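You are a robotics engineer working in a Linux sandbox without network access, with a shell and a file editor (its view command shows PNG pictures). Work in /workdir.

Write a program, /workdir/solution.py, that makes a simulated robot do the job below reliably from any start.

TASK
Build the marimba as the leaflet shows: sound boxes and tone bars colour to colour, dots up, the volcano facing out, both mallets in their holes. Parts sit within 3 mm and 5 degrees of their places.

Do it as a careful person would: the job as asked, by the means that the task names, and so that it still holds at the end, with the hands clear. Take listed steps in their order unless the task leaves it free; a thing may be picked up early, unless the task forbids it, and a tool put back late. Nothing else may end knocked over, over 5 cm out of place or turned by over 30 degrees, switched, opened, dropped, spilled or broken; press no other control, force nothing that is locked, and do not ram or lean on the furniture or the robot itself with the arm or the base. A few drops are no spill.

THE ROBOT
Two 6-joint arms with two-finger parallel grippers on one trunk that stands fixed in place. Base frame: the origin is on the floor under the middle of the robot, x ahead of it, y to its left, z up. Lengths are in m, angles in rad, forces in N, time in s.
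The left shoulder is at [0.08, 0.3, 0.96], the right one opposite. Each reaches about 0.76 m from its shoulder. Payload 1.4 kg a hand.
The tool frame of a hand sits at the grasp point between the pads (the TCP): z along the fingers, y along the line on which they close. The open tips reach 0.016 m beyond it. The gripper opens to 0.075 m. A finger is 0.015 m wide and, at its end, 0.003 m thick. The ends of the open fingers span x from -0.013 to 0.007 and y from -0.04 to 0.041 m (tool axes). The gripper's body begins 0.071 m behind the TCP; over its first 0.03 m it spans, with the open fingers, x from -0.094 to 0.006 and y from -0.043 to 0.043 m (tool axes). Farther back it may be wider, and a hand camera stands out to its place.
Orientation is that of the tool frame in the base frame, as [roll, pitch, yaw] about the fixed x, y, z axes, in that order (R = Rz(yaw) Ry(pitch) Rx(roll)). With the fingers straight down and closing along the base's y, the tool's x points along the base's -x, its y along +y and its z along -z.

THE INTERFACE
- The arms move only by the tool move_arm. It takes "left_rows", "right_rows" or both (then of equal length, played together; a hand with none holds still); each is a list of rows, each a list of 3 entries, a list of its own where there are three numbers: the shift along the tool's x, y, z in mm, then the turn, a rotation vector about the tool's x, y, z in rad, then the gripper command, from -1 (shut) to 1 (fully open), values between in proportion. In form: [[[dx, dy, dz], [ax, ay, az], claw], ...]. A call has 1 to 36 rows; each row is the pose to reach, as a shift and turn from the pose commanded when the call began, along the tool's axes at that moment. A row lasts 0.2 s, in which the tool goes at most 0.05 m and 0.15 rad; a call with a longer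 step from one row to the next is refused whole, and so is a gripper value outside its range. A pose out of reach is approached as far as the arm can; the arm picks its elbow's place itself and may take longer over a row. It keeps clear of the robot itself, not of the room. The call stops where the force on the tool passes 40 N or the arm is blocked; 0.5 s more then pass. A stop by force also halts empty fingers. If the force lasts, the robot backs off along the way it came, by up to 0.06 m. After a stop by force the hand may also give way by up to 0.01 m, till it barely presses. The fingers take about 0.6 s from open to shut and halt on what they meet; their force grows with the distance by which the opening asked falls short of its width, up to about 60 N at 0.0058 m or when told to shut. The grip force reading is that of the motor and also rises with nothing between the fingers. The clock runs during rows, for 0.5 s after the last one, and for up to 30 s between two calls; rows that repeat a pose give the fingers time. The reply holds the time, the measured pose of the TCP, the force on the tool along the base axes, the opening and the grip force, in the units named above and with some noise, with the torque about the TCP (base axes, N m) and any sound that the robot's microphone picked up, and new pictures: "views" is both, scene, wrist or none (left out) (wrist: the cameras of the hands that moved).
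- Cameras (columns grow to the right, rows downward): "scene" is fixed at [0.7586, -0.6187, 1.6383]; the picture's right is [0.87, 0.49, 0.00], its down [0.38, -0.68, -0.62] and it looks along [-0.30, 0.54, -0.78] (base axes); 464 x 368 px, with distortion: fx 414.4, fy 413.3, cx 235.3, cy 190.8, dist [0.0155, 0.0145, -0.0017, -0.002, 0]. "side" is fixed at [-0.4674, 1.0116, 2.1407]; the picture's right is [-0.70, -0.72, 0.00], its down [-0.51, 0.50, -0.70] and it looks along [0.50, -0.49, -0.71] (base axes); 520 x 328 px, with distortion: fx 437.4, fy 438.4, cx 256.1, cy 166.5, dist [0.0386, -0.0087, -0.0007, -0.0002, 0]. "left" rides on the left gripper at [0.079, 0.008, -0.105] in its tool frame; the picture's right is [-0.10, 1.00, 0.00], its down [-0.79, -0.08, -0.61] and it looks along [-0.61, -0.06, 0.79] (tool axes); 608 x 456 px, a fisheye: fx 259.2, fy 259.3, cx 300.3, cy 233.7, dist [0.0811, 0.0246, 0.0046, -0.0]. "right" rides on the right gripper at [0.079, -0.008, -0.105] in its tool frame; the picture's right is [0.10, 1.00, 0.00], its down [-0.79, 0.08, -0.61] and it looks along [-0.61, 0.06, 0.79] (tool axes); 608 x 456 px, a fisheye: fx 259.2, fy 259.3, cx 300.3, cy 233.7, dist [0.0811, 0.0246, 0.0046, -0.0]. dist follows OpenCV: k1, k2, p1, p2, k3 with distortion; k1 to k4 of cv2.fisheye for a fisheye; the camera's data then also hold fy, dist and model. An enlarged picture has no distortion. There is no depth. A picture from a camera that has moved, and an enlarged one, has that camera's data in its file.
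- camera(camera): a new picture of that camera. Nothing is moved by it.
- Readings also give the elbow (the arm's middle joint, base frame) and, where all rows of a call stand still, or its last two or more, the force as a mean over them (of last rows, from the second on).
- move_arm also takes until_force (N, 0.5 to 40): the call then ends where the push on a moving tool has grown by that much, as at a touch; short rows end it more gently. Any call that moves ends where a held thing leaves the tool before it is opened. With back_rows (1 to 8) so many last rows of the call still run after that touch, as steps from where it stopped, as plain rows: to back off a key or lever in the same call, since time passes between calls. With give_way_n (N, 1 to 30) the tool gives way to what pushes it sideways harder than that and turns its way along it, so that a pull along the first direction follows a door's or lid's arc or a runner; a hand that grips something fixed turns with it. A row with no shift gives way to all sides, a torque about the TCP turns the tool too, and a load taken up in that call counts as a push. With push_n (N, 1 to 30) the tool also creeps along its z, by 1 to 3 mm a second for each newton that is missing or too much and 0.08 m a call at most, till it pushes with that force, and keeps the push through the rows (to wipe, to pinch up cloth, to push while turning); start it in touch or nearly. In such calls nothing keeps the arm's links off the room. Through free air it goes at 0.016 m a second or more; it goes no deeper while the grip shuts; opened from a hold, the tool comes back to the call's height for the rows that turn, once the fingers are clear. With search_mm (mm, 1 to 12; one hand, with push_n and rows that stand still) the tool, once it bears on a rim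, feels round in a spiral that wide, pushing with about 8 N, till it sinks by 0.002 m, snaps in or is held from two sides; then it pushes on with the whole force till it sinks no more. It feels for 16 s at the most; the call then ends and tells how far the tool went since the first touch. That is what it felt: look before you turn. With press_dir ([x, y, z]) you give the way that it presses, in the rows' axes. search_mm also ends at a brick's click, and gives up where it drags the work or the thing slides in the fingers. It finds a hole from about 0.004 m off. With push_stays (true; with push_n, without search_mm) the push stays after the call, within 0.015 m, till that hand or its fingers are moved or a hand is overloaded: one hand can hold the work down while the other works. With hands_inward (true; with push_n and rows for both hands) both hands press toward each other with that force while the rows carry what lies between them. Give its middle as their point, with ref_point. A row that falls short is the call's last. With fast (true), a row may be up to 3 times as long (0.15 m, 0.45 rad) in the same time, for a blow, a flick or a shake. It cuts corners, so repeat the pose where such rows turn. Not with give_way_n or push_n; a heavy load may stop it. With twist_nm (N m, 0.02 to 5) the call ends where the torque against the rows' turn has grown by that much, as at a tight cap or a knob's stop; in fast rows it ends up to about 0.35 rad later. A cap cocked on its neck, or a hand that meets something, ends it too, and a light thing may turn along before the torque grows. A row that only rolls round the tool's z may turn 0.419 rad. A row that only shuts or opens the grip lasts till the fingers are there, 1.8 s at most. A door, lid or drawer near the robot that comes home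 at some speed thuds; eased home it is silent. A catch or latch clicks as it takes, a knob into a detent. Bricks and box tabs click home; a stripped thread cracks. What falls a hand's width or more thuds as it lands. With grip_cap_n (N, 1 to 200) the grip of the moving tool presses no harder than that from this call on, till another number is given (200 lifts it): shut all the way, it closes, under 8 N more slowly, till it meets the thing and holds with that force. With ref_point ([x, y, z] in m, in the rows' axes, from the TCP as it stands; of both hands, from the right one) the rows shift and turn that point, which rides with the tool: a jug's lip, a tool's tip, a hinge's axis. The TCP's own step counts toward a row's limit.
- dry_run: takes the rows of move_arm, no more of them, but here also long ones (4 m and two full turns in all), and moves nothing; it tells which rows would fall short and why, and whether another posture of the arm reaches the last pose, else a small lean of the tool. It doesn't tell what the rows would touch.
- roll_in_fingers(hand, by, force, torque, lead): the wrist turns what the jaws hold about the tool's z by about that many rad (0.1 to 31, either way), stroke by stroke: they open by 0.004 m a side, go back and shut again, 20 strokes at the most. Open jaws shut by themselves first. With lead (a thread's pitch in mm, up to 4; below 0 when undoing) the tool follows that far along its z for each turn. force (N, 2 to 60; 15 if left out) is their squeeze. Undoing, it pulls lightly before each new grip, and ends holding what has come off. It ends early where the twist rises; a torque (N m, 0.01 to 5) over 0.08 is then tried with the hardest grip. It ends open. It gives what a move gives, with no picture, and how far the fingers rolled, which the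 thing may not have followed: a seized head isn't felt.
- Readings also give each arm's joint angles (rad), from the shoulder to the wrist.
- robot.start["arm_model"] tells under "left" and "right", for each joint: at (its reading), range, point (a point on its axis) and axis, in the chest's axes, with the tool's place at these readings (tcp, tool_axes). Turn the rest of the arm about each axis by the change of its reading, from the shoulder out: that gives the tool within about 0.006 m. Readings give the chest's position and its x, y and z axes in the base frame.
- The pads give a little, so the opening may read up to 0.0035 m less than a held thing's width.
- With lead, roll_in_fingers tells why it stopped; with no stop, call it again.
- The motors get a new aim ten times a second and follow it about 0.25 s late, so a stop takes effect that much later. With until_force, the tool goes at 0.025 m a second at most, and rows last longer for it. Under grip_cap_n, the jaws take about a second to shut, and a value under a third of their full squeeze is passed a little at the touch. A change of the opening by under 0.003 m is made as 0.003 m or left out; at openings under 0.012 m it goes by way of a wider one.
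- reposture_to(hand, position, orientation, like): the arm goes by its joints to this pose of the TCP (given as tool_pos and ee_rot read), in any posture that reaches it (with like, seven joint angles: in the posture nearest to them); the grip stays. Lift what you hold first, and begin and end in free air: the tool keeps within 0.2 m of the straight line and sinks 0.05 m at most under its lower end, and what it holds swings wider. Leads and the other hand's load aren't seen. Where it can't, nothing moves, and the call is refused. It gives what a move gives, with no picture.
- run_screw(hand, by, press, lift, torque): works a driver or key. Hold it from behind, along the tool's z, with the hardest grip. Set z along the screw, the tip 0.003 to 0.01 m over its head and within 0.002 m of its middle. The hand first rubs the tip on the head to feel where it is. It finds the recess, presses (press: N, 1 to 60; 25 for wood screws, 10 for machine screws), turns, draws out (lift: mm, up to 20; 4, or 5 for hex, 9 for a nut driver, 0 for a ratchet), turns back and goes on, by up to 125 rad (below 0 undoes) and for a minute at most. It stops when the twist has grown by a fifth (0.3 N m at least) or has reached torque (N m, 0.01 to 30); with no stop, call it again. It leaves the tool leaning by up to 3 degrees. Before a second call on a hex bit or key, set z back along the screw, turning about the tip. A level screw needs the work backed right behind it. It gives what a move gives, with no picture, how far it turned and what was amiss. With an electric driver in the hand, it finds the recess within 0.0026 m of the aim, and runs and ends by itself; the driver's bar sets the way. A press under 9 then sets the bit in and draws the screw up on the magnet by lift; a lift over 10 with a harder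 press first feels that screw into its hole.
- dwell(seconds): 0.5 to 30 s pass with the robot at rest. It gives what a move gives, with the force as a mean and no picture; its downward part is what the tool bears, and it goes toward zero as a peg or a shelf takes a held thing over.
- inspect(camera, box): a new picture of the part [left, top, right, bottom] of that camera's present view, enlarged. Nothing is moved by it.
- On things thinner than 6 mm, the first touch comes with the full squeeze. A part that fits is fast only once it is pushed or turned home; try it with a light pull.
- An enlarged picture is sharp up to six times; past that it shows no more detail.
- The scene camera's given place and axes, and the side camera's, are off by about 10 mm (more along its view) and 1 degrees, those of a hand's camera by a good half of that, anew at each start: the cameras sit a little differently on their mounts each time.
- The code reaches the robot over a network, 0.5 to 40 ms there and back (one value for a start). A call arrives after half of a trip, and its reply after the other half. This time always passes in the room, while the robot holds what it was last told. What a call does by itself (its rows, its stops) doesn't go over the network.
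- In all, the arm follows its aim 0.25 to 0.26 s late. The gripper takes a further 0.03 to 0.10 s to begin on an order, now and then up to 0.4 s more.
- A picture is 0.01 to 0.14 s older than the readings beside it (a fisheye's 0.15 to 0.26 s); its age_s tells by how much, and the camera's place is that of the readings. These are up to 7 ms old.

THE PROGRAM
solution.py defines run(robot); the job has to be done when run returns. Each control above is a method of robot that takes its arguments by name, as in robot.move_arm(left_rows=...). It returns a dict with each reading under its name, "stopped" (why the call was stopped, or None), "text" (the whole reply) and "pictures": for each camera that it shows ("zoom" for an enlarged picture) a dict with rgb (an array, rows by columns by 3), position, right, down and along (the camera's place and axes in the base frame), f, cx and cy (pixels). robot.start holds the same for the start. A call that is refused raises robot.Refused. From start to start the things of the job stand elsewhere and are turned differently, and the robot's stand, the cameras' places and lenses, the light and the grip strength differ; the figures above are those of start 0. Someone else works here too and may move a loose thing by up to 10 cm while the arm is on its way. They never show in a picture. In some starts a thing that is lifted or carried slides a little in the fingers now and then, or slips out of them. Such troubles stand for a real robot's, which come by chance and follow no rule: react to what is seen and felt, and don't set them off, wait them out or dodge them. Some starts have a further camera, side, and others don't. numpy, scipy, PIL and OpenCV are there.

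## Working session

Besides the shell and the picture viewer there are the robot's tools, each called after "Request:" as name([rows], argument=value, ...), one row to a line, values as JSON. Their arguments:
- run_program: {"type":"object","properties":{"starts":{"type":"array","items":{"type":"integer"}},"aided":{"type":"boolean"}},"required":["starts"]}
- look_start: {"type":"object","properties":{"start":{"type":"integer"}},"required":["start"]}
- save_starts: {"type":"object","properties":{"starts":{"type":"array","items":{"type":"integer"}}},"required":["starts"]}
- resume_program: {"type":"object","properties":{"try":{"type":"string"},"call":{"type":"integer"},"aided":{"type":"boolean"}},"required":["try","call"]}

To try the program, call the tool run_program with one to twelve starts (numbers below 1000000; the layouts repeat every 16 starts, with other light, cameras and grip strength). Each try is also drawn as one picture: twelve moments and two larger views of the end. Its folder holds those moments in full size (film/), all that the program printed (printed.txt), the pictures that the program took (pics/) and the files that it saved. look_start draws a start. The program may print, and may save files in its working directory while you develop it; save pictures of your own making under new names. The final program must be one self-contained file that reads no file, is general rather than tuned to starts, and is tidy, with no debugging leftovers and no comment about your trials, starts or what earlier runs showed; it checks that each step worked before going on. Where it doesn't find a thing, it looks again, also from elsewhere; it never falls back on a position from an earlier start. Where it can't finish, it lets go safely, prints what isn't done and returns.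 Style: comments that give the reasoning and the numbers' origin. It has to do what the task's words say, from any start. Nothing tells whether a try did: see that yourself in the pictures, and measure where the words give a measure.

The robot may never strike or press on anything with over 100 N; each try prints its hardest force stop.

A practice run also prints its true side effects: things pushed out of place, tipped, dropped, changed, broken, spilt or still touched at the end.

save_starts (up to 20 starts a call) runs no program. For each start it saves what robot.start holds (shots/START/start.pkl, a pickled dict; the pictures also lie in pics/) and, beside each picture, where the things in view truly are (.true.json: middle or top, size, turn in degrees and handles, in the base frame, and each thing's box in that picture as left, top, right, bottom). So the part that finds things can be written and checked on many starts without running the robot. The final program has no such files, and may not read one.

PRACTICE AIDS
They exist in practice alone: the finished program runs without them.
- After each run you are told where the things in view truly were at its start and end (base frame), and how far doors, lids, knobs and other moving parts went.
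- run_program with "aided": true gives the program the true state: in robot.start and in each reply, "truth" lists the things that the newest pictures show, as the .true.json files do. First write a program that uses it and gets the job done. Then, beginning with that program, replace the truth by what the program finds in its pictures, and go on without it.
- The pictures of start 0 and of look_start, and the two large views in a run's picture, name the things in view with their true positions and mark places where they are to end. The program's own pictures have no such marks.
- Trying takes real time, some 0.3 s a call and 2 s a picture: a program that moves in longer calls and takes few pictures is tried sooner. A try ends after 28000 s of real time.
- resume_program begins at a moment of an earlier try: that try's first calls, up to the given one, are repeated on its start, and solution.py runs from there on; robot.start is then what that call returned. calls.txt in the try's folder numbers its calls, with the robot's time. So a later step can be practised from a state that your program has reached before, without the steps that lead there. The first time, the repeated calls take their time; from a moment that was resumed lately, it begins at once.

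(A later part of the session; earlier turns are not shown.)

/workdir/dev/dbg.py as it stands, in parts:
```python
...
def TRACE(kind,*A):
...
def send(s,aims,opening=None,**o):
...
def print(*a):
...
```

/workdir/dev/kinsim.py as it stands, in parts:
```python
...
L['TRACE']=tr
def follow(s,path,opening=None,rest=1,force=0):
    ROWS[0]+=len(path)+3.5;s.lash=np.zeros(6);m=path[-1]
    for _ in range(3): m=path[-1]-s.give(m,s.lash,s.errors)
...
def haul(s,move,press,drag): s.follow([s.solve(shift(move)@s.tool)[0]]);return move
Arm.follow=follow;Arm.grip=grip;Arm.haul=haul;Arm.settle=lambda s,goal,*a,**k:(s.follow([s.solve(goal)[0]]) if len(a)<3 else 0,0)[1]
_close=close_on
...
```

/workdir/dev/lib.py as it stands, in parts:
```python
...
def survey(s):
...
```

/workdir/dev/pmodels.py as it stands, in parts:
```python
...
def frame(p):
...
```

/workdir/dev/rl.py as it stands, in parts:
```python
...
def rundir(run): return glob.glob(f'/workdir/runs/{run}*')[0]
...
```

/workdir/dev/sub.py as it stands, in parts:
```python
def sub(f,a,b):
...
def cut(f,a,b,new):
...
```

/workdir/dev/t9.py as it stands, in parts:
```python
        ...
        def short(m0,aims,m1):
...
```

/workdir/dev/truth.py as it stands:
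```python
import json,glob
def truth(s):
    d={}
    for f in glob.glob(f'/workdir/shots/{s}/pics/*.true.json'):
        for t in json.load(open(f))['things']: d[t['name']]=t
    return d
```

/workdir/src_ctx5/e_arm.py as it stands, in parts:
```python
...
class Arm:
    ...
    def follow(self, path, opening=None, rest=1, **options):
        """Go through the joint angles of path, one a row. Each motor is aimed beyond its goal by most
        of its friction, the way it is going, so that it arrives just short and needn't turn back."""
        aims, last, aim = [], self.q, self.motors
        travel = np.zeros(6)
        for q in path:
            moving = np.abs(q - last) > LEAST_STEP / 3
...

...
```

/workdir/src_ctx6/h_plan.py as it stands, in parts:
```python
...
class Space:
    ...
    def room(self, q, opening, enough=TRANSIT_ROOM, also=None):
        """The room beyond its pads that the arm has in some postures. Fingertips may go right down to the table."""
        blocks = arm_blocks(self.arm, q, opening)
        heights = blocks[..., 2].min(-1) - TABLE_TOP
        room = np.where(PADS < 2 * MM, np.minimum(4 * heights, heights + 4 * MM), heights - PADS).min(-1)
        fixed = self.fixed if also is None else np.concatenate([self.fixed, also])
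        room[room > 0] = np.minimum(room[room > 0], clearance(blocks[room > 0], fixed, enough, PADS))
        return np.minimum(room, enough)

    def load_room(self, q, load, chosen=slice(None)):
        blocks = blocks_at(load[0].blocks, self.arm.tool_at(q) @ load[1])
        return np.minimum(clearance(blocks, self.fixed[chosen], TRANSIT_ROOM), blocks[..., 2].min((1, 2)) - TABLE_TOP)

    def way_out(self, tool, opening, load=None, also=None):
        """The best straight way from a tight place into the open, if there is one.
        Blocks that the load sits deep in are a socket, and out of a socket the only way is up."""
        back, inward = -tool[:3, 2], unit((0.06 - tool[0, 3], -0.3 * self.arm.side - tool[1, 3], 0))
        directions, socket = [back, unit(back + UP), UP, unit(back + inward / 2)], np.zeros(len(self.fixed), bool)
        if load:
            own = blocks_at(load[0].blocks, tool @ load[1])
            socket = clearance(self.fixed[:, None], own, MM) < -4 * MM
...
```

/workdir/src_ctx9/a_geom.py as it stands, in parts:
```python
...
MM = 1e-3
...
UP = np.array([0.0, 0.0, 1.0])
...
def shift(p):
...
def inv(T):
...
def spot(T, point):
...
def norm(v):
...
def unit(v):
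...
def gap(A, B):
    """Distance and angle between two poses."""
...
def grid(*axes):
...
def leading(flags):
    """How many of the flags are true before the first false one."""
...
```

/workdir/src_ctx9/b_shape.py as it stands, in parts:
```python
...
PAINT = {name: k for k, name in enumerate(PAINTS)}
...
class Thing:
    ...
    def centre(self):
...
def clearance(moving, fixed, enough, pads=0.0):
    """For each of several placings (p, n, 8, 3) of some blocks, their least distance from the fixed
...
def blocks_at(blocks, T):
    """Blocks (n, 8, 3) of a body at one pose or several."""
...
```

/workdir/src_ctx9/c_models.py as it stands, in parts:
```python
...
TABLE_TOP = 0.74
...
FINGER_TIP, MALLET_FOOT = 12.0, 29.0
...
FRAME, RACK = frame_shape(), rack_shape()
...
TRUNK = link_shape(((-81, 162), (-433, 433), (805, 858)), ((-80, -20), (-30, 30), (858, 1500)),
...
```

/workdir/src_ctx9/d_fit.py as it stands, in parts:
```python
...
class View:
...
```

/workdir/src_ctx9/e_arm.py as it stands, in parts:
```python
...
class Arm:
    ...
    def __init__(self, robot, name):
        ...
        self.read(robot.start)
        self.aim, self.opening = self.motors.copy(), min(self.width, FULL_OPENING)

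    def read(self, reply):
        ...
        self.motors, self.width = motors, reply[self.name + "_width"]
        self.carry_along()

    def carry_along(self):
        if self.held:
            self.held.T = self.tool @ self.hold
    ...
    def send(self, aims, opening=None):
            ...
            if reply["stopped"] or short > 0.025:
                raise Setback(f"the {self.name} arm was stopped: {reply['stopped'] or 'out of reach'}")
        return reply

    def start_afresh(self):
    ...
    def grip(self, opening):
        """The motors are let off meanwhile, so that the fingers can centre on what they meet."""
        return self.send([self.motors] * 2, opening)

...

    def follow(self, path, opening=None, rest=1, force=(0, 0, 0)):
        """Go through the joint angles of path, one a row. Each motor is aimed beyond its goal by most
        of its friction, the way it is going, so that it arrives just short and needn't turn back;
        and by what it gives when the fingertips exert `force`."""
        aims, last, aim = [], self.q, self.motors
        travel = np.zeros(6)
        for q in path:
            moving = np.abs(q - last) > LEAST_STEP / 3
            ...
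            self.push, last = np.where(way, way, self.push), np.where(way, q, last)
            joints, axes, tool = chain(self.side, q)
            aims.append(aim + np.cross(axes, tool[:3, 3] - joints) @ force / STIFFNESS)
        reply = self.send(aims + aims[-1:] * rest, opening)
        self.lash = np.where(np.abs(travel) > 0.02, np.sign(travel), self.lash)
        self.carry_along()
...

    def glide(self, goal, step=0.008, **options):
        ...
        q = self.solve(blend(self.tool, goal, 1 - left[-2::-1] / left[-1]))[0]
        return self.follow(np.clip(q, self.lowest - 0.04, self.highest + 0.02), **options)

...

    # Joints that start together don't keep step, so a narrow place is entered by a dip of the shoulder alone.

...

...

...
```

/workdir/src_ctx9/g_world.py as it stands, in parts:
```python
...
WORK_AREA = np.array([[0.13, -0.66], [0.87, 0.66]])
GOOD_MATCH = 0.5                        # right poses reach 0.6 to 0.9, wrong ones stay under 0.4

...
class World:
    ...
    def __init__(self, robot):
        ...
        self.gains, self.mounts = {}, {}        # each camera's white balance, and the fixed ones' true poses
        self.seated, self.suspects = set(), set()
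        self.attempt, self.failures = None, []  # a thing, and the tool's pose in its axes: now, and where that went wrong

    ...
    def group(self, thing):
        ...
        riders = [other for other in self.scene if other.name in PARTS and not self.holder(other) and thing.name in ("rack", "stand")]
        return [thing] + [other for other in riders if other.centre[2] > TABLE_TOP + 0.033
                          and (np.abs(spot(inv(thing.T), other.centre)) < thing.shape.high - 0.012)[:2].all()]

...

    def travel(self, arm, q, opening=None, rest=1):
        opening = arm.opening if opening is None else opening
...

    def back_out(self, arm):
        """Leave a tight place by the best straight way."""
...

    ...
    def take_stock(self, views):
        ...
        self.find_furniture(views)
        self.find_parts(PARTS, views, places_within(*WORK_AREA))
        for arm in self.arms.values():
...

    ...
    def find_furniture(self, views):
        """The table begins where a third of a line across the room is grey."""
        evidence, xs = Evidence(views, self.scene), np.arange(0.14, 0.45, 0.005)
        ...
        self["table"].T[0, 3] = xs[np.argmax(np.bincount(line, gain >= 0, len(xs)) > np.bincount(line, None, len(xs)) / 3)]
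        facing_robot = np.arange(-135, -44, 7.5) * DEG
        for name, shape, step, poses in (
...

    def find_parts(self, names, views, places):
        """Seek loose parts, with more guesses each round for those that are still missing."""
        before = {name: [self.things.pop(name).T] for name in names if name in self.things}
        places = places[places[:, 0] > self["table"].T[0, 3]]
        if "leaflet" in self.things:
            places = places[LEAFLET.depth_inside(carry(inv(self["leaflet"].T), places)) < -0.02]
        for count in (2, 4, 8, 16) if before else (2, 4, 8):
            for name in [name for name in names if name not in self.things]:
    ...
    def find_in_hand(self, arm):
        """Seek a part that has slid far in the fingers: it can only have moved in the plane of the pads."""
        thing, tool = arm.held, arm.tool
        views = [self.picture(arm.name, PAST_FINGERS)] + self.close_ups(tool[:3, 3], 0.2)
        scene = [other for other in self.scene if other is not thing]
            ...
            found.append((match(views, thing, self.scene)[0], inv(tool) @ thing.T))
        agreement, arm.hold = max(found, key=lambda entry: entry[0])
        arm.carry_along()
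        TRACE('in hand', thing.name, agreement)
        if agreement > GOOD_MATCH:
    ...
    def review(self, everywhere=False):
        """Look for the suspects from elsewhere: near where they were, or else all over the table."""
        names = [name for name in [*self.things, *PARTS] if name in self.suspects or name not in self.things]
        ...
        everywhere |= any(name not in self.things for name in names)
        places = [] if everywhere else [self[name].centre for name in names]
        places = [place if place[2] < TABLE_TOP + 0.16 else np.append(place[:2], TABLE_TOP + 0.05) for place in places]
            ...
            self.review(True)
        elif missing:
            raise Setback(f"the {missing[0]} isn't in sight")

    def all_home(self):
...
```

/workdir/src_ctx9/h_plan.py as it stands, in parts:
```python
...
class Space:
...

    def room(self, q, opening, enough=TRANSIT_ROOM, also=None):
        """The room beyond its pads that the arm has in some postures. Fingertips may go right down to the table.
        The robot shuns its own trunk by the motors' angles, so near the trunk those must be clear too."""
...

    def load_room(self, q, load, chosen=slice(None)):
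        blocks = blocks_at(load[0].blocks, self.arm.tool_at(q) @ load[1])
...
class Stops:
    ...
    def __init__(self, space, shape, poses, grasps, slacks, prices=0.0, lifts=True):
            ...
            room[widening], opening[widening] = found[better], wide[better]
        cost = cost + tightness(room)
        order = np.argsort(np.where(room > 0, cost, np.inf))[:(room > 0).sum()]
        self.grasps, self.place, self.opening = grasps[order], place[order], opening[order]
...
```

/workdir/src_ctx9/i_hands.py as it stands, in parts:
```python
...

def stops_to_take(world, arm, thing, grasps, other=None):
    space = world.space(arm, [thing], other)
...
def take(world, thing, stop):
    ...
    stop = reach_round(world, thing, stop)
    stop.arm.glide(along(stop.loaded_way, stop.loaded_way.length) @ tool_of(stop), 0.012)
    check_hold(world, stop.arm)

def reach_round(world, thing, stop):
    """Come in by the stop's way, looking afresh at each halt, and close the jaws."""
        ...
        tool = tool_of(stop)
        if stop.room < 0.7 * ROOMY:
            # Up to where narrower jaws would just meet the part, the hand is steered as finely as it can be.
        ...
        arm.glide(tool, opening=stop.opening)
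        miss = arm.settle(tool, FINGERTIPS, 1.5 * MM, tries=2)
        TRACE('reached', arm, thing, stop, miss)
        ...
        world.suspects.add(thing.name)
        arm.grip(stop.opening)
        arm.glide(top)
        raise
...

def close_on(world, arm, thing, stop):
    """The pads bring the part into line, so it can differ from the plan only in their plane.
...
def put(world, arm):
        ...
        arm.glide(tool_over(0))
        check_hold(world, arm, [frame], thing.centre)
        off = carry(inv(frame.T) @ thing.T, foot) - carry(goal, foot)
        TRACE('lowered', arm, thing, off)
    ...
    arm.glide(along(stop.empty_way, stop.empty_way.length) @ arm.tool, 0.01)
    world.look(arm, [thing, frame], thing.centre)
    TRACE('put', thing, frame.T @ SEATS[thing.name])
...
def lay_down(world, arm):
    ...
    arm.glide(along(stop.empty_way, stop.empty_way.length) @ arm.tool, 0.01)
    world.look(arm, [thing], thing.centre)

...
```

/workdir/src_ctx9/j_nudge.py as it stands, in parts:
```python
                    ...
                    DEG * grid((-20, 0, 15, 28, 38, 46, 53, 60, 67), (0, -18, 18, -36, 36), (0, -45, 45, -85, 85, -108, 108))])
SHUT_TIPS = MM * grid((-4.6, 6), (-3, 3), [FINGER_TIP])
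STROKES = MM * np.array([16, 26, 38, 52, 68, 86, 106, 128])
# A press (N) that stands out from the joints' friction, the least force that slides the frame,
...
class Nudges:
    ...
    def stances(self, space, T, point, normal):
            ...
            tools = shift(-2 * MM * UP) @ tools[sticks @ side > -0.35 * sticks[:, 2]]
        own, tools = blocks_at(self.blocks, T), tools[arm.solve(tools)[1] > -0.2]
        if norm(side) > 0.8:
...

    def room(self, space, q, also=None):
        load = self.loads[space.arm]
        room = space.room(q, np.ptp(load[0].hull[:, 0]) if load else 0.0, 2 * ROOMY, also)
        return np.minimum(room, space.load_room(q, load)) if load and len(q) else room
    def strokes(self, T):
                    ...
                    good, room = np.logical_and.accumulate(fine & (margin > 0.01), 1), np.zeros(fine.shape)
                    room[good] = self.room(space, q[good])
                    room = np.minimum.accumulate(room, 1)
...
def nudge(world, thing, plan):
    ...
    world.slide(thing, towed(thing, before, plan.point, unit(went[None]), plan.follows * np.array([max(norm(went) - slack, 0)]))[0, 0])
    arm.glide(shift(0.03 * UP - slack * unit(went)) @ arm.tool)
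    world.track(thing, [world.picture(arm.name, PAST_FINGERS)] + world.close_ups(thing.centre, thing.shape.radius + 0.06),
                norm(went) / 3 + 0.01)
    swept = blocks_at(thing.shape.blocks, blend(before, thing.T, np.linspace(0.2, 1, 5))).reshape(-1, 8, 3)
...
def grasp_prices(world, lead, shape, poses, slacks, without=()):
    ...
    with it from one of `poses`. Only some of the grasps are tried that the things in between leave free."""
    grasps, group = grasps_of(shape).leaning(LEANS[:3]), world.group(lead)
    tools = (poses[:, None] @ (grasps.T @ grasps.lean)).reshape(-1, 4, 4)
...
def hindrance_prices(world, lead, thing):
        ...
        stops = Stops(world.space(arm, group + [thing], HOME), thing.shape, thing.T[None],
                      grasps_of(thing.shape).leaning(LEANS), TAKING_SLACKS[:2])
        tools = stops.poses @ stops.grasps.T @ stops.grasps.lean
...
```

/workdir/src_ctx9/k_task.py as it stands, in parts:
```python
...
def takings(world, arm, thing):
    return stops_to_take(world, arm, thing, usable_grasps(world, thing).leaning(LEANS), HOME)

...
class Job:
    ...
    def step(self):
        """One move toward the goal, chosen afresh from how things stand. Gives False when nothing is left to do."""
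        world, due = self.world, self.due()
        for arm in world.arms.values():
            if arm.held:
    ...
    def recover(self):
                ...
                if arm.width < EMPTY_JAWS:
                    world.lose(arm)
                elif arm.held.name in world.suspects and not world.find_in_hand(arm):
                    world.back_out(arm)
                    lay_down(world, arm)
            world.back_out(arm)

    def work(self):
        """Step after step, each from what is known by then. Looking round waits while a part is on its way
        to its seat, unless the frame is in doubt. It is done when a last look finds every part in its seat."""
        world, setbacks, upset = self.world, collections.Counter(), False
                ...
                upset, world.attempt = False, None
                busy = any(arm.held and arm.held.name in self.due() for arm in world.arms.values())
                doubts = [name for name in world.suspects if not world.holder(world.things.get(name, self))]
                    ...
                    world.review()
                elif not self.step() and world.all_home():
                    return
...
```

```bash
cd /workdir; cp -r src src_ctx10; cat > /tmp/e1.py <<'E'
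from sub import *
# ---------------- arm
sub('e','''        self.aim, self.opening = self.motors.copy(), min(self.width, FULL_OPENING)
''','''        self.aim, self.opening, self.trail = self.motors.copy(), min(self.width, FULL_OPENING), [self.q]
''')
sub('e','''    def follow(self, path, opening=None, rest=1, force=(0, 0, 0)):''','''    def bracing(self, q, force):
        """How far the joints give when the fingertips exert a force."""
        joints, axes, tool = chain(self.side, q)
        return np.cross(axes, tool[..., None, :3, 3] - joints) @ force / STIFFNESS

    def follow(self, path, opening=None, force=(0, 0, 0)):''')
sub('e','''        of its friction, the way it is going, so that it arrives just short and needn't turn back;
        and by what it gives when the fingertips exert `force`."""
        aims, last, aim = [], self.q, self.motors
        travel = np.zeros(6)
''','''        of its friction, the way it is going, so that it arrives just short and needn't turn back."""
        aims, last, aim, travel = [], self.q, self.motors, np.zeros(6)
        self.trail += list(path)
''')
sub('e','''            joints, axes, tool = chain(self.side, q)
            aims.append(aim + np.cross(axes, tool[:3, 3] - joints) @ force / STIFFNESS)
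        reply = self.send(aims + aims[-1:] * rest, opening)
''','''            aims.append(aim + self.bracing(q, force))
        self.send(aims + aims[-1:], opening)
''')
sub('e','''        self.carry_along()
        return reply

    def glide''','''        self.carry_along()

    def glide''')
sub('e','''        return self.follow(np.clip(q, self.lowest - 0.04''','''        self.follow(np.clip(q, self.lowest - 0.04''')
sub('e','''reply['stopped'] or 'out of reach'}")
        return reply
''','''reply['stopped'] or 'out of reach'}")
''')
sub('e','''        return self.send([self.motors] * 2, opening)''','''        self.send([self.motors] * 2, opening)''')
cut('e','''    # Joints that start together don't keep step''',None,'''    # Joints that start together don't keep step, so a narrow place is entered by a dip of as few as will do.

    def dip_turn(self, goal, points, way):
        """The turn of one joint, or else two, for each metre that some points go down a way to the pose `goal`."""
        joints, axes, tool = chain(self.side, self.solve(goal)[0])
        slope = np.cross(axes, spot(tool, points.mean(0)) - joints) @ (np.eye(3) + 9 * np.outer(way, way))
        sets = JOINT_SETS[JOINT_SETS.sum(1) < 3]
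        turns = -10 * way @ np.linalg.pinv(slope * sets[:, :, None])
        return turns[(norm(turns @ slope + 10 * way) + 0.3 * np.abs(turns) @ LEVERS + 0.35 * sets.sum(1)).argmin()]

    def before_dip(self, goal, points, height, way=UP):
        return self.tool_at(self.solve(goal)[0] - height * self.dip_turn(goal, points, way))

    def line_up(self, goal, points, height, way=UP):
        """Bring some points of the tool's frame to where a dip by `height` leads them to the pose `goal`."""
        ready = self.before_dip(goal, points, height, way)
        return self.settle(ready, points, 0.4 * MM, unit(spot(goal - ready, points.mean(0))))

    def dip(self, goal, points, beyond=0.0, way=UP):
        """Gives how far the points stay short."""
        def height():
            return spot(self.tool - goal, points.mean(0)) @ way + beyond

        self.follow(np.linspace(self.q, self.q + height() * self.dip_turn(goal, points, way), 4)[1:])
        return height()

    def haul(self, move, press, drag):
        """Push something over the table, or drag it while bearing down on it with `press` N. The force that it takes
        is first put at `drag`, then corrected by how far the hand stays behind: it gives 6 mm for each newton.
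        It ends early if the fingers sink off the thing or ride up over it, or if the robot halts the arm."""
        start, way, force, done, miss = self.tool, unit(move), drag * unit(move) - press * UP, 0.0, np.zeros(3)
        with contextlib.suppress(Setback):
            if press:
                self.glide(shift(-3 * MM * UP) @ self.tool, force=-press * UP)
                start = self.tool
            for _ in range(int(norm(move) / 0.013) + 12):
                done = min(done + np.clip(0.022 - miss @ way, 0, 0.013), norm(move))
                goal = shift(done * way) @ start
                self.follow(np.linspace(self.q, self.solve(goal)[0], 4)[1:], force=force)
                miss = (goal - self.tool)[:3, 3]
                TRACE('haul', miss * 1000, force)
                force = force + 140 * miss * [1, 1, 0]
                if not -18 * MM < miss[2] < 8 * MM or norm(force) > MOST_PUSH or (done == norm(move) and miss @ way < 4 * MM):
                    break
        return (self.tool - start)[:3, 3] * [1, 1, 0]
''')
# ---------------- world
sub('g','''GOOD_MATCH = 0.5 ''','''LYING = TABLE_TOP + 0.033               # the middle of a part on the table is lower, in the rack or the stand higher
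GOOD_MATCH = 0.5 ''')
sub('g','other.centre[2] > TABLE_TOP + 0.033','other.centre[2] > LYING')
sub('g','''        self.seated, self.suspects = set(), set()
''','''        self.seated, self.suspects, self.missed = set(), set(), set()
''')
cut('g','''    def travel(self''','''    def back_out''','''    def travel(self, arm, q, opening=None):
        """Nearly all such moves end within 9 mm. Otherwise the count of the commanded pose is off, or something is in the way."""
        q, opening = np.clip(q, arm.lowest, arm.highest), arm.opening if opening is None else opening
        goal = arm.tool_at(q)
        try:
            rows = Route(self.space(arm), arm.q, q, arm.width if arm.held else opening, arm.load).rows()
            arm.trail = [arm.q]
            arm.follow(rows, opening)
            if gap(arm.tool, goal)[0] > 9 * MM:
                arm.start_afresh()
                arm.glide(goal)
            if gap(arm.tool, goal)[0] > 15 * MM:
                raise Setback(f"the {arm.name} arm has met something")
        except Setback:
            self.retrace(arm)
            raise

    def retrace(self, arm):
        """Go back a little the way that the arm came, into the open if that isn't far."""
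        space, trail = self.space(arm), np.array(arm.trail)
        trail = trail[norm((trail - arm.q) * LEVERS).argmin()::-1]
        far = norm((trail - arm.q) * LEVERS)
        room = np.minimum(space.room(trail, arm.width), space.load_room(trail, arm.load) if arm.held else 1)
        arm.follow(trail[:leading((far < 0.03) | (room < 5 * MM) & (far < 0.2)) + 1])

''')
cut('g','''        """The table begins where''','''        facing_robot =''','''        """The table begins where the grey share of a line across the room rises most above that of all nearer lines."""
        evidence, xs = Evidence(views, self.scene), np.arange(0.14, 0.45, 0.005)
        points = grid(xs, np.arange(-0.55, 0.55, 0.01), [TABLE_TOP])
        votes = [evidence.read(chart, points.T, PAINT["table"], rivals=[PAINT["unknown"]])[:2] for chart in evidence.charts]
        line, gain = (np.concatenate(column) for column in zip(*votes))
        line = line * len(xs) // len(points)
        shares = 0.05 + np.bincount(line, gain >= 0, len(xs)) / np.maximum(np.bincount(line, None, len(xs)), 1)
        TRACE('edge', np.round(100 * shares[:32] - 5).astype(int).tolist())
        self["table"].T[0, 3] = xs[2 + np.argmax([shares[k:k + 4].min() / shares[:k - 1].max() for k in range(2, len(xs) - 4)])]
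''')
sub('g','''        self.find_parts(PARTS, views, places_within(*WORK_AREA))''','''        self.find_parts(PARTS, views, places_within(*WORK_AREA), (2, 4, 8))''')
sub('g','''    def find_parts(self, names, views, places):''','''    def find_parts(self, names, views, places, counts=(2, 4, 8, 16)):''')
sub('g','''places[:, 0] > self["table"].T[0, 3]]''','''places[:, 0] > self["table"].T[0, 3] - 0.04]''')
sub('g','''        for count in (2, 4, 8, 16) if before else (2, 4, 8):''','''        for count in counts:''')
sub('g','''        thing, tool = arm.held, arm.tool
''','''        thing, tool, before = arm.held, arm.tool, arm.hold
''')
sub('g','''        agreement, arm.hold = max(found, key=lambda entry: entry[0])
        arm.carry_along()
''','''        agreement, hold = max(found, key=lambda entry: entry[0])
        arm.hold = hold if agreement > GOOD_MATCH else before
        arm.carry_along()
''')
cut('g','''        """Look for the suspects from elsewhere''','''        places = [] if everywhere''','''        """Look for the suspects from elsewhere: near where they were, or else all over the table, then also for what is missing."""
        names = [name for name in dict.fromkeys([*self.things, *PARTS]) if not self.holder(self.things.get(name, self))
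                 and (name in self.suspects if name in self.things else everywhere)]
''')
sub('g','''        elif missing:
            raise''','''        elif missing:
            self.missed |= set(missing)
            raise''')
# ---------------- planning
cut('h','''        """The room beyond its pads''','''    def load_room''','''        """The room beyond its pads that the arm has in some postures. Fingertips may go right down to the table."""
        blocks = arm_blocks(self.arm, q, opening)
        heights = blocks[..., 2].min(-1) - TABLE_TOP
        room = np.where(PADS < 2 * MM, np.minimum(4 * heights, heights + 4 * MM), heights - PADS).min(-1)
        fixed = self.fixed if also is None else np.concatenate([self.fixed, also])
        room[room > 0] = np.minimum(room[room > 0], clearance(blocks[room > 0], fixed, enough, PADS))
        near = (room > 0) & (blocks[:, :HAND_BLOCKS, :, 0].min((1, 2)) < TRUNK.high[0] + 0.05)
        if near.any():
            # The robot shuns its own trunk by the motors' aims, so those must be clear too.
            aims = q[near] - self.arm.errors[ZERO] + self.arm.bracing(q[near], force)
            hand = hand_blocks(chain(self.arm.side, aims)[2], np.broadcast_to(opening, len(q))[near])
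            room[near] = np.minimum(room[near], clearance(hand, TRUNK.blocks, enough, SELF_PAD))
        return np.minimum(room, enough)

    def brink(self, centres):
        """For parts with these middles, from 0 to 1, how easily a clumsy finger would push them off the table."""
        return np.clip((self.edge + 0.05 - centres[..., 0]) / 0.03, 0, 1) * (centres[..., 2] < LYING)

''')
sub('h','''enough=TRANSIT_ROOM, also=None):''','''enough=TRANSIT_ROOM, also=None, force=(0, 0, 0)):''')
sub('h','''        cost = cost + tightness(room)
''','''        cost = cost + tightness(room) + 2.5 * space.brink(spot(poses, shape.middle))[place] * (1 - (opening - grasps.width) / 0.018)
''')
# ---------------- hands
sub('i','''def stops_to_take(''','''def leans_at(shape, T):
    """Only what lies loose can turn into line with leaning jaws; in a slot it would wedge."""
    return LEANS if spot(T, shape.middle)[2] < LYING else LEANS[:1]


def stops_to_take(''')
cut('i','''    stop.arm.glide(along(stop.loaded_way''','''def reach_round''','''    arm, way = stop.arm, stop.loaded_way
    arm.glide(along(way, way.length) @ tool_of(stop), 0.012)
    # With a part's own weight the hand stays behind by 10 mm at most.
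    if way.length - (arm.tool - tool_of(stop))[:3, 3] @ way.direction > 20 * MM:
        arm.glide(tool_of(stop))
        let_go(arm, stop, stop.pose, 4 * MM)
        world.suspects.add(thing.name)
        raise Setback(f"the {thing.name} is stuck")
    check_hold(world, arm)


def let_go(arm, stop, T, doubt):
    """Open the jaws and leave by the stop's way; the part should come to rest at T."""
    arm.grip(stop.opening)
    arm.held.T, arm.held.doubt, arm.held = T, doubt, None
    arm.glide(along(stop.empty_way, stop.empty_way.length) @ arm.tool, 0.01)


''')
cut('i','''        if stop.room < 0.7 * ROOMY:''','''        miss = arm.settle(tool, FINGERTIPS, 1.5''','''        if stop.room < 0.7 * ROOMY or world.space(arm).brink(thing.centre) > 0.5:
            feel_in(world, thing, stop)
        else:
            arm.settle(along(way, (arm.tool - tool)[:3, 3] @ way.direction) @ tool, FINGERTIPS, 2 * MM, way.direction)
            arm.glide(tool, opening=stop.opening)
''')
sub('i','''def close_on(''','''def feel_in(world, thing, stop):
    """Enter a tight or risky place: the jaws as wide as there is room for at the part's top, by a finely steered dip
    and then by short steps. A finger that lands on something holds the hand back; pressed on, it would sweep aside."""
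    arm, way, tool, width = stop.arm, stop.empty_way, tool_of(stop), stop.grasp.width[0]
    backs = np.arange(0, way.length, MM)
    narrow_hands = hand_blocks(shift(np.outer(backs, way.direction)) @ tool, width - 4 * MM)
    left = max(backs[(clearance(narrow_hands, solid([thing]), MM) > 0).argmax()] - HOVER, 0)
    entry, openings = along(way, left) @ tool, np.minimum(stop.opening + MM * np.arange(0, 17, 4), FULL_OPENING)
    rooms = world.space(arm, [thing]).room(np.tile(arm.solve(entry)[0], (len(openings), 1)), openings)
    arm.glide(arm.before_dip(entry, FINGERTIPS, 2 * HOVER, way.direction),
              opening=openings[np.minimum(rooms + MM, (openings - width) / 2).argmax()])
    arm.line_up(entry, FINGERTIPS, 2 * HOVER, way.direction)
    miss = arm.dip(entry, FINGERTIPS, way=way.direction)
    TRACE('dipped', round(miss * 1000, 1), round((arm.opening - width) * 1000), round((stop.opening - width) * 1000), round(left * 1000))
    if miss > 4.5 * MM:
        raise Setback(f"a finger has landed on or beside the {thing.name}")
    if arm.opening > stop.opening:
        arm.send([arm.aim], stop.opening)
    for back in np.linspace(left, 0, int(np.ceil(left / 0.012)) + 1)[1:]:
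        arm.glide(along(way, back) @ tool, 0.004)
        TRACE('stepped', (inv(along(way, back) @ tool) @ arm.tool)[:3, 3] * 1000)
        if gap(arm.tool, along(way, back) @ tool)[0] > 7 * MM:
            raise Setback(f"the fingers don't get round the {thing.name}")


def close_on(''')
sub('i','''        check_hold(world, arm, [frame], thing.centre)
        off =''','''        hold = arm.hold
        try:
            check_hold(world, arm, [frame], thing.centre)
        except Setback:
            # Deep in the frame little of a part shows. If it is found unmoved once lifted again, it was only hidden.
            if "frame" in world.suspects or arm.width < EMPTY_JAWS:
                raise
            arm.hold = hold
            arm.carry_along()
            world.suspects.discard(thing.name)
            if not attempt:
                continue
        off =''')
cut('i','''    arm.grip(stop.opening)
    arm.held, thing.T, thing.doubt, frame.doubt''','''    world.look(arm, [thing, frame], thing.centre)''','''    let_go(arm, stop, shift(-(berth.entry - entry) * UP) @ frame.T @ goal, 2 * MM)
    frame.doubt = MM
''')
cut('i','''    arm.grip(stop.opening)
    arm.held, thing.T, thing.doubt = None, shift(-drop''','''    world.look(arm, [thing], thing.centre)''','''    let_go(arm, stop, shift(-drop * UP) @ stop.pose, 4 * MM + drop / 4)
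''')
# ---------------- nudging
sub('j','''SHUT_TIPS = MM * grid((-4.6, 6), (-3, 3), [FINGER_TIP])
''','''SHUT_TIPS, SHUT_SHANKS = MM * grid((-4.6, 6), (-3, 3), [FINGER_TIP]), MM * grid((-28.7, 6), (-7, 7), [-12])
''')
sub('j','''        own, tools = blocks_at(self.blocks, T)''','''        elif self.thing.shape is FRAME:
            # Against that much weight, so would a finger whose flank leads its tip.
            tools = tools[(SHUT_SHANKS @ np.swapaxes(R, 1, 2) @ -side).max(1) < (tips @ -side).max(1) + 7 * MM]
        own, tools = blocks_at(self.blocks, T)''')
sub('j','''    def room(self, space, q, also=None):''','''    def room(self, space, q, also=None, force=(0, 0, 0)):''')
sub('j','''else 0.0, 2 * ROOMY, also)''','''else 0.0, 2 * ROOMY, also, force)''')
sub('j','''room[good] = self.room(space, q[good])''','''room[good] = self.room(space, q[good], force=-PRESS * UP * (not pushes))''')
sub('j','''    arm.glide(shift(0.03 * UP - slack * unit(went)) @ arm.tool)
''','''    arm.glide(shift(0.03 * UP - slack * unit(went)) @ arm.tool)
    arm.start_afresh()
''')
sub('j','''grasps_of(shape).leaning(LEANS[:3])''','''grasps_of(shape).leaning(leans_at(shape, poses[0])[:3])''')
sub('j','''grasps_of(thing.shape).leaning(LEANS),''','''grasps_of(thing.shape).leaning(leans_at(thing.shape, thing.T)),''')
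# ---------------- task
sub('k','''.leaning(LEANS), HOME)''','''.leaning(leans_at(thing.shape, thing.T)), HOME)''')
sub('k','''        world, due = self.world, self.due()
''','''        world, due = self.world, [name for name in self.due() if name in self.world.things]
''')
sub('k','''                    world.lose(arm)
                elif arm.held.name in world.suspects and not world.find_in_hand(arm):
                    world.back_out(arm)
                    lay_down(world, arm)
            world.back_out(arm)
''','''                    world.lose(arm)
            world.back_out(arm)
            if arm.held and arm.held.name in world.suspects and not world.find_in_hand(arm):
                lay_down(world, arm)
''')
cut('k','''                busy = any(''','''                elif not self.step()''','''                due, unseen = set(self.due()), PARTS.keys() - world.things.keys()
                busy = any(arm.held and arm.held.name in due for arm in world.arms.values())
                doubts = [name for name in world.suspects if not world.holder(world.things.get(name, self))]
                if "frame" not in world.things:
                    world.take_stock(world.survey())
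                elif "frame" in doubts or doubts and not busy:
                    world.review()
                elif not busy and (unseen - world.missed or due and due <= unseen):
                    world.review(everywhere=True)
''')
sub('k','''        to its seat, unless the frame is in doubt. It is done''','''        to its seat, unless the frame is in doubt; a part that was sought in vain waits till it is needed.
        It is done''')
E
PYTHONPATH=dev python /tmp/e1.py && grep -n "rest=\|rest)" src/*.py; sed -n 1,30p src/a_geom.py; cat dev/lib.py | head -30; cat dev/build.py
```

```text
src/j_nudge.py:127:            fine = (firm < 2.5 * MM) & (spot(ends, self.thing.shape.middle)[..., 0] - (0.27 if pushes else 0.09) * STROKES > nearest)
src/k_task.py:91:def do_best(options, dearest=np.inf):
import collections
import contextlib
import functools
import itertools

import cv2
import numpy as np
from scipy.ndimage import gaussian_filter, map_coordinates
from scipy.sparse.csgraph import dijkstra
from scipy.spatial import ConvexHull
from scipy.spatial.transform import Rotation

# ======================================================================================
# Rigid motions
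# ======================================================================================

MM = 1e-3
DEG = np.pi / 180
UP = np.array([0.0, 0.0, 1.0])


def turn_about(axis, angle):
    """Rotation matrices about the x, y or z axis (0, 1, 2); angle may be an array."""
    angle = np.asarray(angle, float)
    R = np.zeros(angle.shape + (3, 3))
    i, j = (axis + 1) % 3, (axis + 2) % 3
    R[..., axis, axis] = 1
    R[..., i, i] = R[..., j, j] = np.cos(angle)
    R[..., j, i] = np.sin(angle)
    R[..., i, j] = -np.sin(angle)
import sys,glob,json,pickle,os,time
sys.path.insert(0,'/workdir/dev')
def load_src(*names):
    for f in sorted(glob.glob('/workdir/src/*.py')):
        if not names or os.path.basename(f)[0] in names: exec(compile(open(f).read(),f,'exec'),globals())
load_src(*os.environ.get('SRC',''))
np.set_printoptions(precision=2,suppress=True,linewidth=170)
from mont import mont
from truth import truth
def load_pic(f):
    j=json.load(open(f[:-4]+'.json'));j['rgb']=cv2.imread(f)[:,:,::-1].copy();return j
def overlay(view,sought,scene,scale=1,crop=None,spacing=2,col=None):
    im=cv2.resize(view.raw[:,:,::-1],None,fx=scale,fy=scale,interpolation=cv2.INTER_CUBIC)
    e=Edges(view,sought,scene,spacing=spacing,most=9000);a=e.agreement()
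    for u,s,p in zip((e.pixels+.5)*scale-.5,a,e.plain):
        c=col or ((0,255,0) if s>.5 else (255,128,0) if p else (255,0,255))
        x,y=int(round(u[0])),int(round(u[1]));im[y:y+1+(scale>1.6),x:x+1+(scale>1.6)]=c
    if crop is not None:
        uv=view.project(np.vstack([carry(t.T,t.shape.hull) for t in crop]))[0]*scale
        lo=np.maximum(uv.min(0)-15,0).astype(int);hi=(uv.max(0)+15).astype(int);im=im[lo[1]:hi[1],lo[0]:hi[0]]
    return im
def unfish(p,f=230,W=760,H=620):
    K=np.array([[p['f'],0,p['cx']],[0,p['fy'],p['cy']],[0,0,1]]);N=np.array([[f,0,W/2],[0,f,H/2+20],[0,0,1.]])
    m=cv2.fisheye.initUndistortRectifyMap(K,np.array(p['dist'],float),np.eye(3),N,(W,H),cv2.CV_32FC1)
    o=dict(p);o.update(rgb=cv2.remap(p['rgb'],*m,cv2.INTER_CUBIC,borderMode=cv2.BORDER_REPLICATE),f=f,cx=N[0,2],cy=N[1,2]);return o
def survey(s):
    st,rec=pickle.load(open(f'/workdir/data/{s}.pkl','rb'))
    for r in rec: r['pic']['rgb']=cv2.imdecode(r['pic']['rgb'],1)
    return st,rec
import sys,glob,os
# usage: build.py LETTERS [extra files]
parts=[open(f).read().rstrip() for f in sorted(glob.glob('/workdir/src/*.py')) if sys.argv[1]=='all' or os.path.basename(f)[0] in sys.argv[1]]
parts+=[open(f).read().rstrip() for f in sys.argv[2:]]
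open('/workdir/solution.py','w').write('\n\n\n'.join(parts)+'\n')
```

```bash
cd /workdir/dev; export OMP_NUM_THREADS=1; cat > t10.py <<'E'
from rl import *
r=lambda x:np.round(x*1000).astype(int)
for run,ns in (('019_start28',(102,280)),('018_start21',(275,460)),('019_start16',(173,175,197))):
  M=pickle.load(open(rundir(run)+'/moves.pkl','rb'))
  for k,(n,side,m0,a0,aims,m1,held,fn) in enumerate(M):
    if n in ns: print(run,n,r(aims[-1]),'lag',r(aims[-1]-m1),'moved',r(m1-m0),r(chain(side,m1)[2][:3,3]))
M=pickle.load(open(rundir('019_start30')+'/moves.pkl','rb'))
for k,(n,side,m0,a0,aims,m1,held,fn) in enumerate(M):
    if n in(267,288,304): print(n,r(aims[-1]-m1),r(m1-m0))
E
python t10.py; grep -n "afresh" -B1 -A1 ../runs/019_start30/log.txt | cut -c1-120 | head -12; grep -n "reposture" -B1 -A1 ../runs/019_start30/calls.txt | head -12
python - <<'E'
import re
s=open('/workdir/dev/kinsim.py').read()
s=s.replace("def follow(s,path,opening=None,rest=1,force=0):\n    ROWS[0]","def follow(s,path,opening=None,force=0):\n    s.trail+=list(path);ROWS[0]")
s=s.replace("Arm.follow=follow;","Arm.start_afresh=lambda s:0;Arm.send=lambda s,aims,o:grip(s,o);Arm.follow=follow;")
open('/workdir/dev/kinsim.py','w').write(s)
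E
(python kinsim.py 0 1 2 3 4 5 6 7 > /tmp/k0.txt 2>&1 &) ; timeout 570 python kinsim.py 8 9 10 11 12 13 14 15 > /tmp/k1.txt 2>&1; cat /tmp/k0.txt /tmp/k1.txt | cut -c1-900
```

```text
019_start28 102 [ 569  685  969  934 1902  453] lag [  7   9  -1 -28  19  10] moved [ -28  -71 -203  -89  928   42] [519  51 982]
019_start28 280 [ 833 1009  458  973 2178  600] lag [ 11  17 -41  13  23  -9] moved [  323   991 -1976  1142   928  -644] [518  89 986]
018_start21 275 [ 968  331 2157  617 1251 -811] lag [ 44  34  42 -62 -25 -34] moved [1826  416  510 -664 -326 -780] [218  61 826]
018_start21 460 [  230   375  2303   466  1433 -1786] lag [ 4 37 27 -9 -9 15] moved [  55  206  203 -460  -27   47] [362 252 784]
019_start16 173 [  423   647  1079   933  1897 -1993] lag [ 28   5 -21 -11  34  -2] moved [ 352  237 -103 -311  541 -303] [595 171 998]
019_start16 175 [  724   462  1247  1511  2007 -1960] lag [ 29 -41   1  37  23  30] moved [ 300 -138  146  530  120    1] [433 124 996]
019_start16 197 [   63   408  1179  1288  1309 -1693] lag [ 22  -2 -22  24 -16  -9] moved [ 110  331 -530   20 -655 -876] [ 502  284 1016]
267 [ 8 59 31 16 29 15] [-1  0  5 -7  0  1]
288 [ 8 58 34 45 43  2] [-2  1  0 -3 -1 -2]
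304 [ 150   68   68 -143 -187  210] [ 514  349  916 -699 -432  684]
118-[258 t429 r900] DO | drag orangeB R(0,52)
119:[260 t437 r909] afresh right False
120-[263 t437 r912] look r 3 eye [-0.1 -0.5 -0.4 -3.6 -0.4 -2.7] frame 0.78/627 0.1; orangeB 0.82/210 0.4 
121:[267 t443 r918] afresh right False
122-[267 t443 r918] SETBACK the right arm was stopped: out of reach
--
132-[284 t489 r978] look r 2 eye [ 0.2 -0.1 -0.3 -3.4  0.8 -2.7] frame 0.72/338 0.1; tealB 0.00/34 0.1; redB 0.49/75; st
133:[288 t494 r985] afresh right False
134-[288 t494 r985] SETBACK the right arm was stopped: out of reach
--
142-[301 t532 r1033] DO | drag orangeB L(0,52)
143:[304 t545 r1046] afresh left False
259-259 436.5 s move_arm
260:260 437.2 s reposture_to
261-261 437.2 s inspect
--
266-266 442.0 s move_arm
267:267 442.8 s reposture_to
268-268 445.1 s move_arm
--
287-287 493.6 s move_arm
288:288 494.4 s reposture_to
289-289 497.5 s move_arm
--
L0 seated 19 49s sim 942s .| redB R8.5 H p1.9 | greenB L4.1 H H p0.4 [8.3] | drag orangeB L(1,86) | orangeB L8.0 H H p0.4 ..[inf] [2.8] | push purpleB R(-5,26) .[inf] [inf,39.6,inf,25.0] | push frame L(-45,-120) | tealB L4.1 H p0.6 [31.6] [31.4,15.0,inf,inf] | RAKE secondM L0.7 [8.4] | push* stand L(-85,14) lay | panel L4.6 H H p0.6 [5.7] | push stand L(64,-24) ...[3.6] | push redb L(-51,-7) .......
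L1 seated 19 83s sim 835s | redB R6.9 H H p0.8 ..[13.2] [12.9,inf,40.6,10.5,inf] | push rack L(36,12) | greenB L5.1 H p0.6 ..[8.5] | push blueB R(-21,-126) [4.6] | push blueB R(-21,-126) .[20.6] [20.8,inf,inf,inf,15.9] | push frame R(106,2) .........[inf] [inf,inf,39.9,29.6] | push frame L(-66,-110) [10.2] | push tealb L(-77,37) [3.9] | push tealb L(-37,10) ...
L2 seated 19 87s sim 782s | yellowB R5.0 H H p0.9 | greenB L4.3 H p1.2 [7.2] | push frame L(-29,-81) | redB R7.0 H H p2.7 [34.0] [34.0,40.2,40.2,inf,inf] | drag orangeB L(0,-26) [34.1] [34.1,40.1,40.1,15.6,inf] | push rack R(-0,26) [13.6] [13.7,39.9,39.9,13.7,inf] | drag orangeB R(1,-52) | orangeB R8.4 H H p0.9 ......| orangeb R3.8 p2.0 ........
L3 seated 19 55s sim 877s | redB R6.9 H p0.4 .| yellowB R4.3 H p0.3 | greenB L5.8 H H p0.3 .| pinkB L3.2 p2.7 [10.2] | drag blueB R(25,-63) [7.2] | drag blueB R(-2,-128) .[11.2] | drag purpleB L(-2,-128) [7.1] | drag purpleB L(14,-35) | purpleB L5.6 H p1.9 | panel L3.7 H H p0.2 ...[34.4] [20.4,20.0,inf,29.2] | RAKE secondM L0.7 [13.3] | push* redb L(-6,38) [11.2] | push* redb L(-106,7) lay .......
L4 seated 19 38s sim 935s | redB R4.7 H p1.7 | orangeB L4.5 H H p0.4 | yellowB L5.4 H H p0.4 [inf] [inf,16.6,inf,28.9] | RAKE secondM L0.7 [9.7] | push* greenB L(-67,109) [5.8] | push* greenB L(-4,-16) lay | greenB L5.5 H H p0.4 | tealB R5.1 H H p0.6 ..[9.7] | drag purpleB R(2,-106) [6.3] | drag purpleB R(2,-128) .[10.8] | push stand L(65,-110) .[8.6] | drag stand L(-92,89) ....| tealb L3.3 p2.1 .....
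L8 seated 19 24s sim 686s ...[9.4] | drag greenB L(15,35) | greenB L5.9 H p0.6 ..| purpleB L4.0 H p0.3 .....[7.7] | drag yellowb L(20,48) | yellowb L7.9 H p0.3 ...[5.1] | push pinkb L(-99,-39) ...
L9 seated 19 43s sim 890s | redB R4.3 H p0.4 ..| greenB R5.6 H p0.5 | purpleB L5.6 H H p1.0 | pinkB L6.5 H H p0.8 [11.7] | drag tealB L(1,128) [6.9] | drag tealB L(0,68) [3.2] | drag tealB L(0,86) .[inf] [inf,inf,inf,17.7] | push frame R(-82,25) | blueB R5.3 H p0.4 ........| pinkb L5.1 H H p0.5 ..
L10 seated 19 27s sim 774s .| ASIDE pinkB .[4.9] | drag redB L(48,-119) | redB R3.0 p2.6 ...| purpleB R6.9 H p1.0 .[6.1] | push stand L(-29,-24) ........[3.0] | push blueb R(-51,9) ...
L11 seated 19 33s sim 854s | redB R5.3 H p0.4 .| yellowB R4.2 H p0.7 .| tealB R4.9 H H p1.0 | blueB R5.6 H p0.9 ..[20.2] [12.3,12.3,inf,inf] | push stand L(45,51) .[12.2] | drag stand L(-35,14) [7.9] | push stand L(-21,-65) ...[3.7] | push redb L(-49,-17) .......
L12 seated 19 34s sim 792s ...[inf] [inf,12.6,17.6,33.2] | RAKE firstM L0.7 [6.0] | push* orangeB L(-23,103) [3.3] | push* orangeB L(3,38) lay ................
L13 seated 7 40s sim 396s .....[12.1] [inf] [9.0] | drag pinkB R(1,-68) [12.1] [inf] [5.9] | drag pinkB R(2,-128) | pinkB R5.6 H H p0.4 [12.1] [inf] [9.7,13.4,11.9,5.6,14.1] | push rack R(-38,-1) .[inf] [inf,inf,inf,inf] !!the purple box can't be reached
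L14 seated 19 110s sim 924s .| yellowB R6.6 H H p0.4 | ASIDE blueB | greenB L5.5 H p0.9 [10.5] | drag orangeB L(1,86) | orangeB L6.1 H p0.9 .[28.7] [32.9] [13.2] [16.6,40.3,40.2,7.9,inf] | push rack L(38,-0) .[inf] [26.2] [inf,inf,inf,inf,14.2] | push frame L(22,-64) | purpleB L4.7 H H p0.9 [28.0] [28.0,inf,inf,13.9,18.3] | push rack L(-102,-30) | pinkB R6.8 H p1.0 [4.1] | drag rack R(23,30) ......| blueb R5.1 H p1.2 .[5.1] | push pinkb L(-38,-5) | pinkb L4.5 H p0.2 ..
L15 seated 19 72s sim 894s ...[inf] [inf,inf,inf,12.3,inf] | push rack R(38,-0) | greenB L6.2 H p0.6 | blueB R8.5 H H p0.3 | purpleB L7.3 H H p0.4 .[32.8] [32.4,38.4,38.4,29.4,16.2] | push frame L(106,-0) | tealB L4.7 H H p0.6 [6.3] | push stand L(-38,6) | panel L3.8 H H p0.2 ......| purpleb R5.1 H p0.7 [24.2] [24.2,inf,inf,inf] | drag pinkb L(23,64) | pinkb L6.8 H p0.7 ..
```

```bash
cd /workdir/dev; export OMP_NUM_THREADS=1; ls -t | head -40 | tr '\n' ' '; grep -l "hist" *.py; sleep 100; cat /tmp/k0.txt | tail -3 | cut -c1-700
```

```text
kinsim.py t10.py t9.py t8.py t7.py t6.py t5.py t4.py t3.py t2.py t1.py dbg.py tc.py rq.py rp.py rm.py r6.py draw5.py draw4.py r5.py r4.py r3.py draw3.py r2.py y5.py r1.py rl.py t.py q1.py y4.py sub.py y3.py draw2.py y2.py p3.py g1.py o2.py o1.py y1.py f1.py c5.py
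draw5.py
kinsim.py
L5 seated 19 82s sim 823s ...[30.2] [30.2,inf,inf,inf,inf] | drag yellowB R(27,-27) [inf] [inf,inf,inf,9.5,inf] | push rack R(38,-0) | yellowB L4.5 p1.2 .[7.5] | drag tealB R(38,-77) .[8.4] | drag purpleB R(-7,106) [4.0] | drag purpleB L(-4,68) | purpleB L4.2 H H p0.4 [33.9] [19.2,39.6,39.6,11.2,inf] | push rack L(6,-86) .[4.7] | push rack R(-33,79) ........[3.0] | push purpleb R(38,-6) ...
L6 seated 19 60s sim 754s ..| yellowB R4.6 H p0.9 .| purpleB R4.6 p2.0 .[29.4] [10.2] | push blueB L(14,50) [29.4] [7.4] | drag blueB L(0,106) [29.4] [3.6] | drag blueB L(0,86) .[29.4] [12.4,36.1,14.7,17.6] | drag tealB R(-0,-86) [8.9] | drag tealB R(-0,-86) [6.3] | push tealB R(-27,-125) .[10.5] | push stand L(-6,-25) [8.3] | push stand L(67,10) .[6.7] | push stand L(-33,18) ..........
L7 seated 19 28s sim 638s .......[10.8] | drag tealB L(1,-128) [6.2] | drag tealB R(1,-128) .......| purpleb R4.1 H p0.8 .[10.0] | push tealb L(4,68) [5.9] | push tealb L(-97,42) ...
```

```bash
cd /workdir/dev; export OMP_NUM_THREADS=1; cat draw5.py; sed -i "s#glob.glob('/workdir/src/\*.py')#glob.glob('/workdir/'+os.environ.get('SRCDIR','src')+'/*.py')#" lib.py; mkdir -p /tmp/hn; cp /tmp/hist*.pkl /tmp/hn/; (SRCDIR=src_ctx10 python kinsim.py 0 1 9 > /tmp/k2.txt 2>&1 &) ; SRCDIR=src_ctx10 timeout 570 python kinsim.py 13 14 15 > /tmp/k3.txt 2>&1; cat /tmp/k2.txt /tmp/k3.txt | cut -c1-900; cp /tmp/hn/* /tmp/
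```

```text
"draw5.py S i j k ...: states of the kinsim history (no indices: those round non-trivial moves)"
from draw import *
s=int(sys.argv[1]);H=pickle.load(open(f'/tmp/hist{s}.pkl','rb'));w=restore(s,False)[0]
def slid(a,b): return [n for n in a if np.abs(a[n]-b[n]).max()>1e-4 and abs(a[n][2,3]-b[n][2,3])<1e-4 and a[n][2,3]<.8]
idx=list(map(int,sys.argv[2:])) or [i for i in range(1,len(H)) if slid(H[i-1],H[i])][:12]
ims=[]
for i in idx:
    for n,t in H[i].items(): w[n].T=t
    k=420;im=top(w.scene,k,text=f'{s}:{i}');P=lambda p:np.c_[(.63-p[:,1])*k,(.92-p[:,0])*k].round().astype(np.int32)
    for n in slid(H[i-1],H[i]): cv2.polylines(im,[cv2.convexHull(P(carry(H[i-1][n],w[n].shape.hull)))],True,(255,0,255),1)
    ims.append(im)
while len(ims)%3: ims.append(ims[0]*0)
cv2.imwrite('/workdir/v/a0.png',np.vstack([np.hstack(ims[i:i+3]) for i in range(0,len(ims),3)]))
Traceback (most recent call last):
  File "/workdir/dev/kinsim.py", line 66, in <module>
    for s in map(int,sys.argv[1:]): simulate(s)
                                    ~~~~~~~~^^^
  File "/workdir/dev/kinsim.py", line 51, in simulate
    for a in w.arms.values(): a.follow([HOME],.075)
                              ~~~~~~~~^^^^^^^^^^^^^
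  File "/workdir/dev/kinsim.py", line 19, in follow
    s.trail+=list(path);ROWS[0]+=len(path)+3.5;s.lash=np.zeros(6);m=path[-1]
    ^^^^^^^
AttributeError: 'Arm' object has no attribute 'trail'
Traceback (most recent call last):
  File "/workdir/dev/kinsim.py", line 66, in <module>
    for s in map(int,sys.argv[1:]): simulate(s)
                                    ~~~~~~~~^^^
  File "/workdir/dev/kinsim.py", line 51, in simulate
    for a in w.arms.values(): a.follow([HOME],.075)
                              ~~~~~~~~^^^^^^^^^^^^^
  File "/workdir/dev/kinsim.py", line 19, in follow
    s.trail+=list(path);ROWS[0]+=len(path)+3.5;s.lash=np.zeros(6);m=path[-1]
    ^^^^^^^
AttributeError: 'Arm' object has no attribute 'trail'
```

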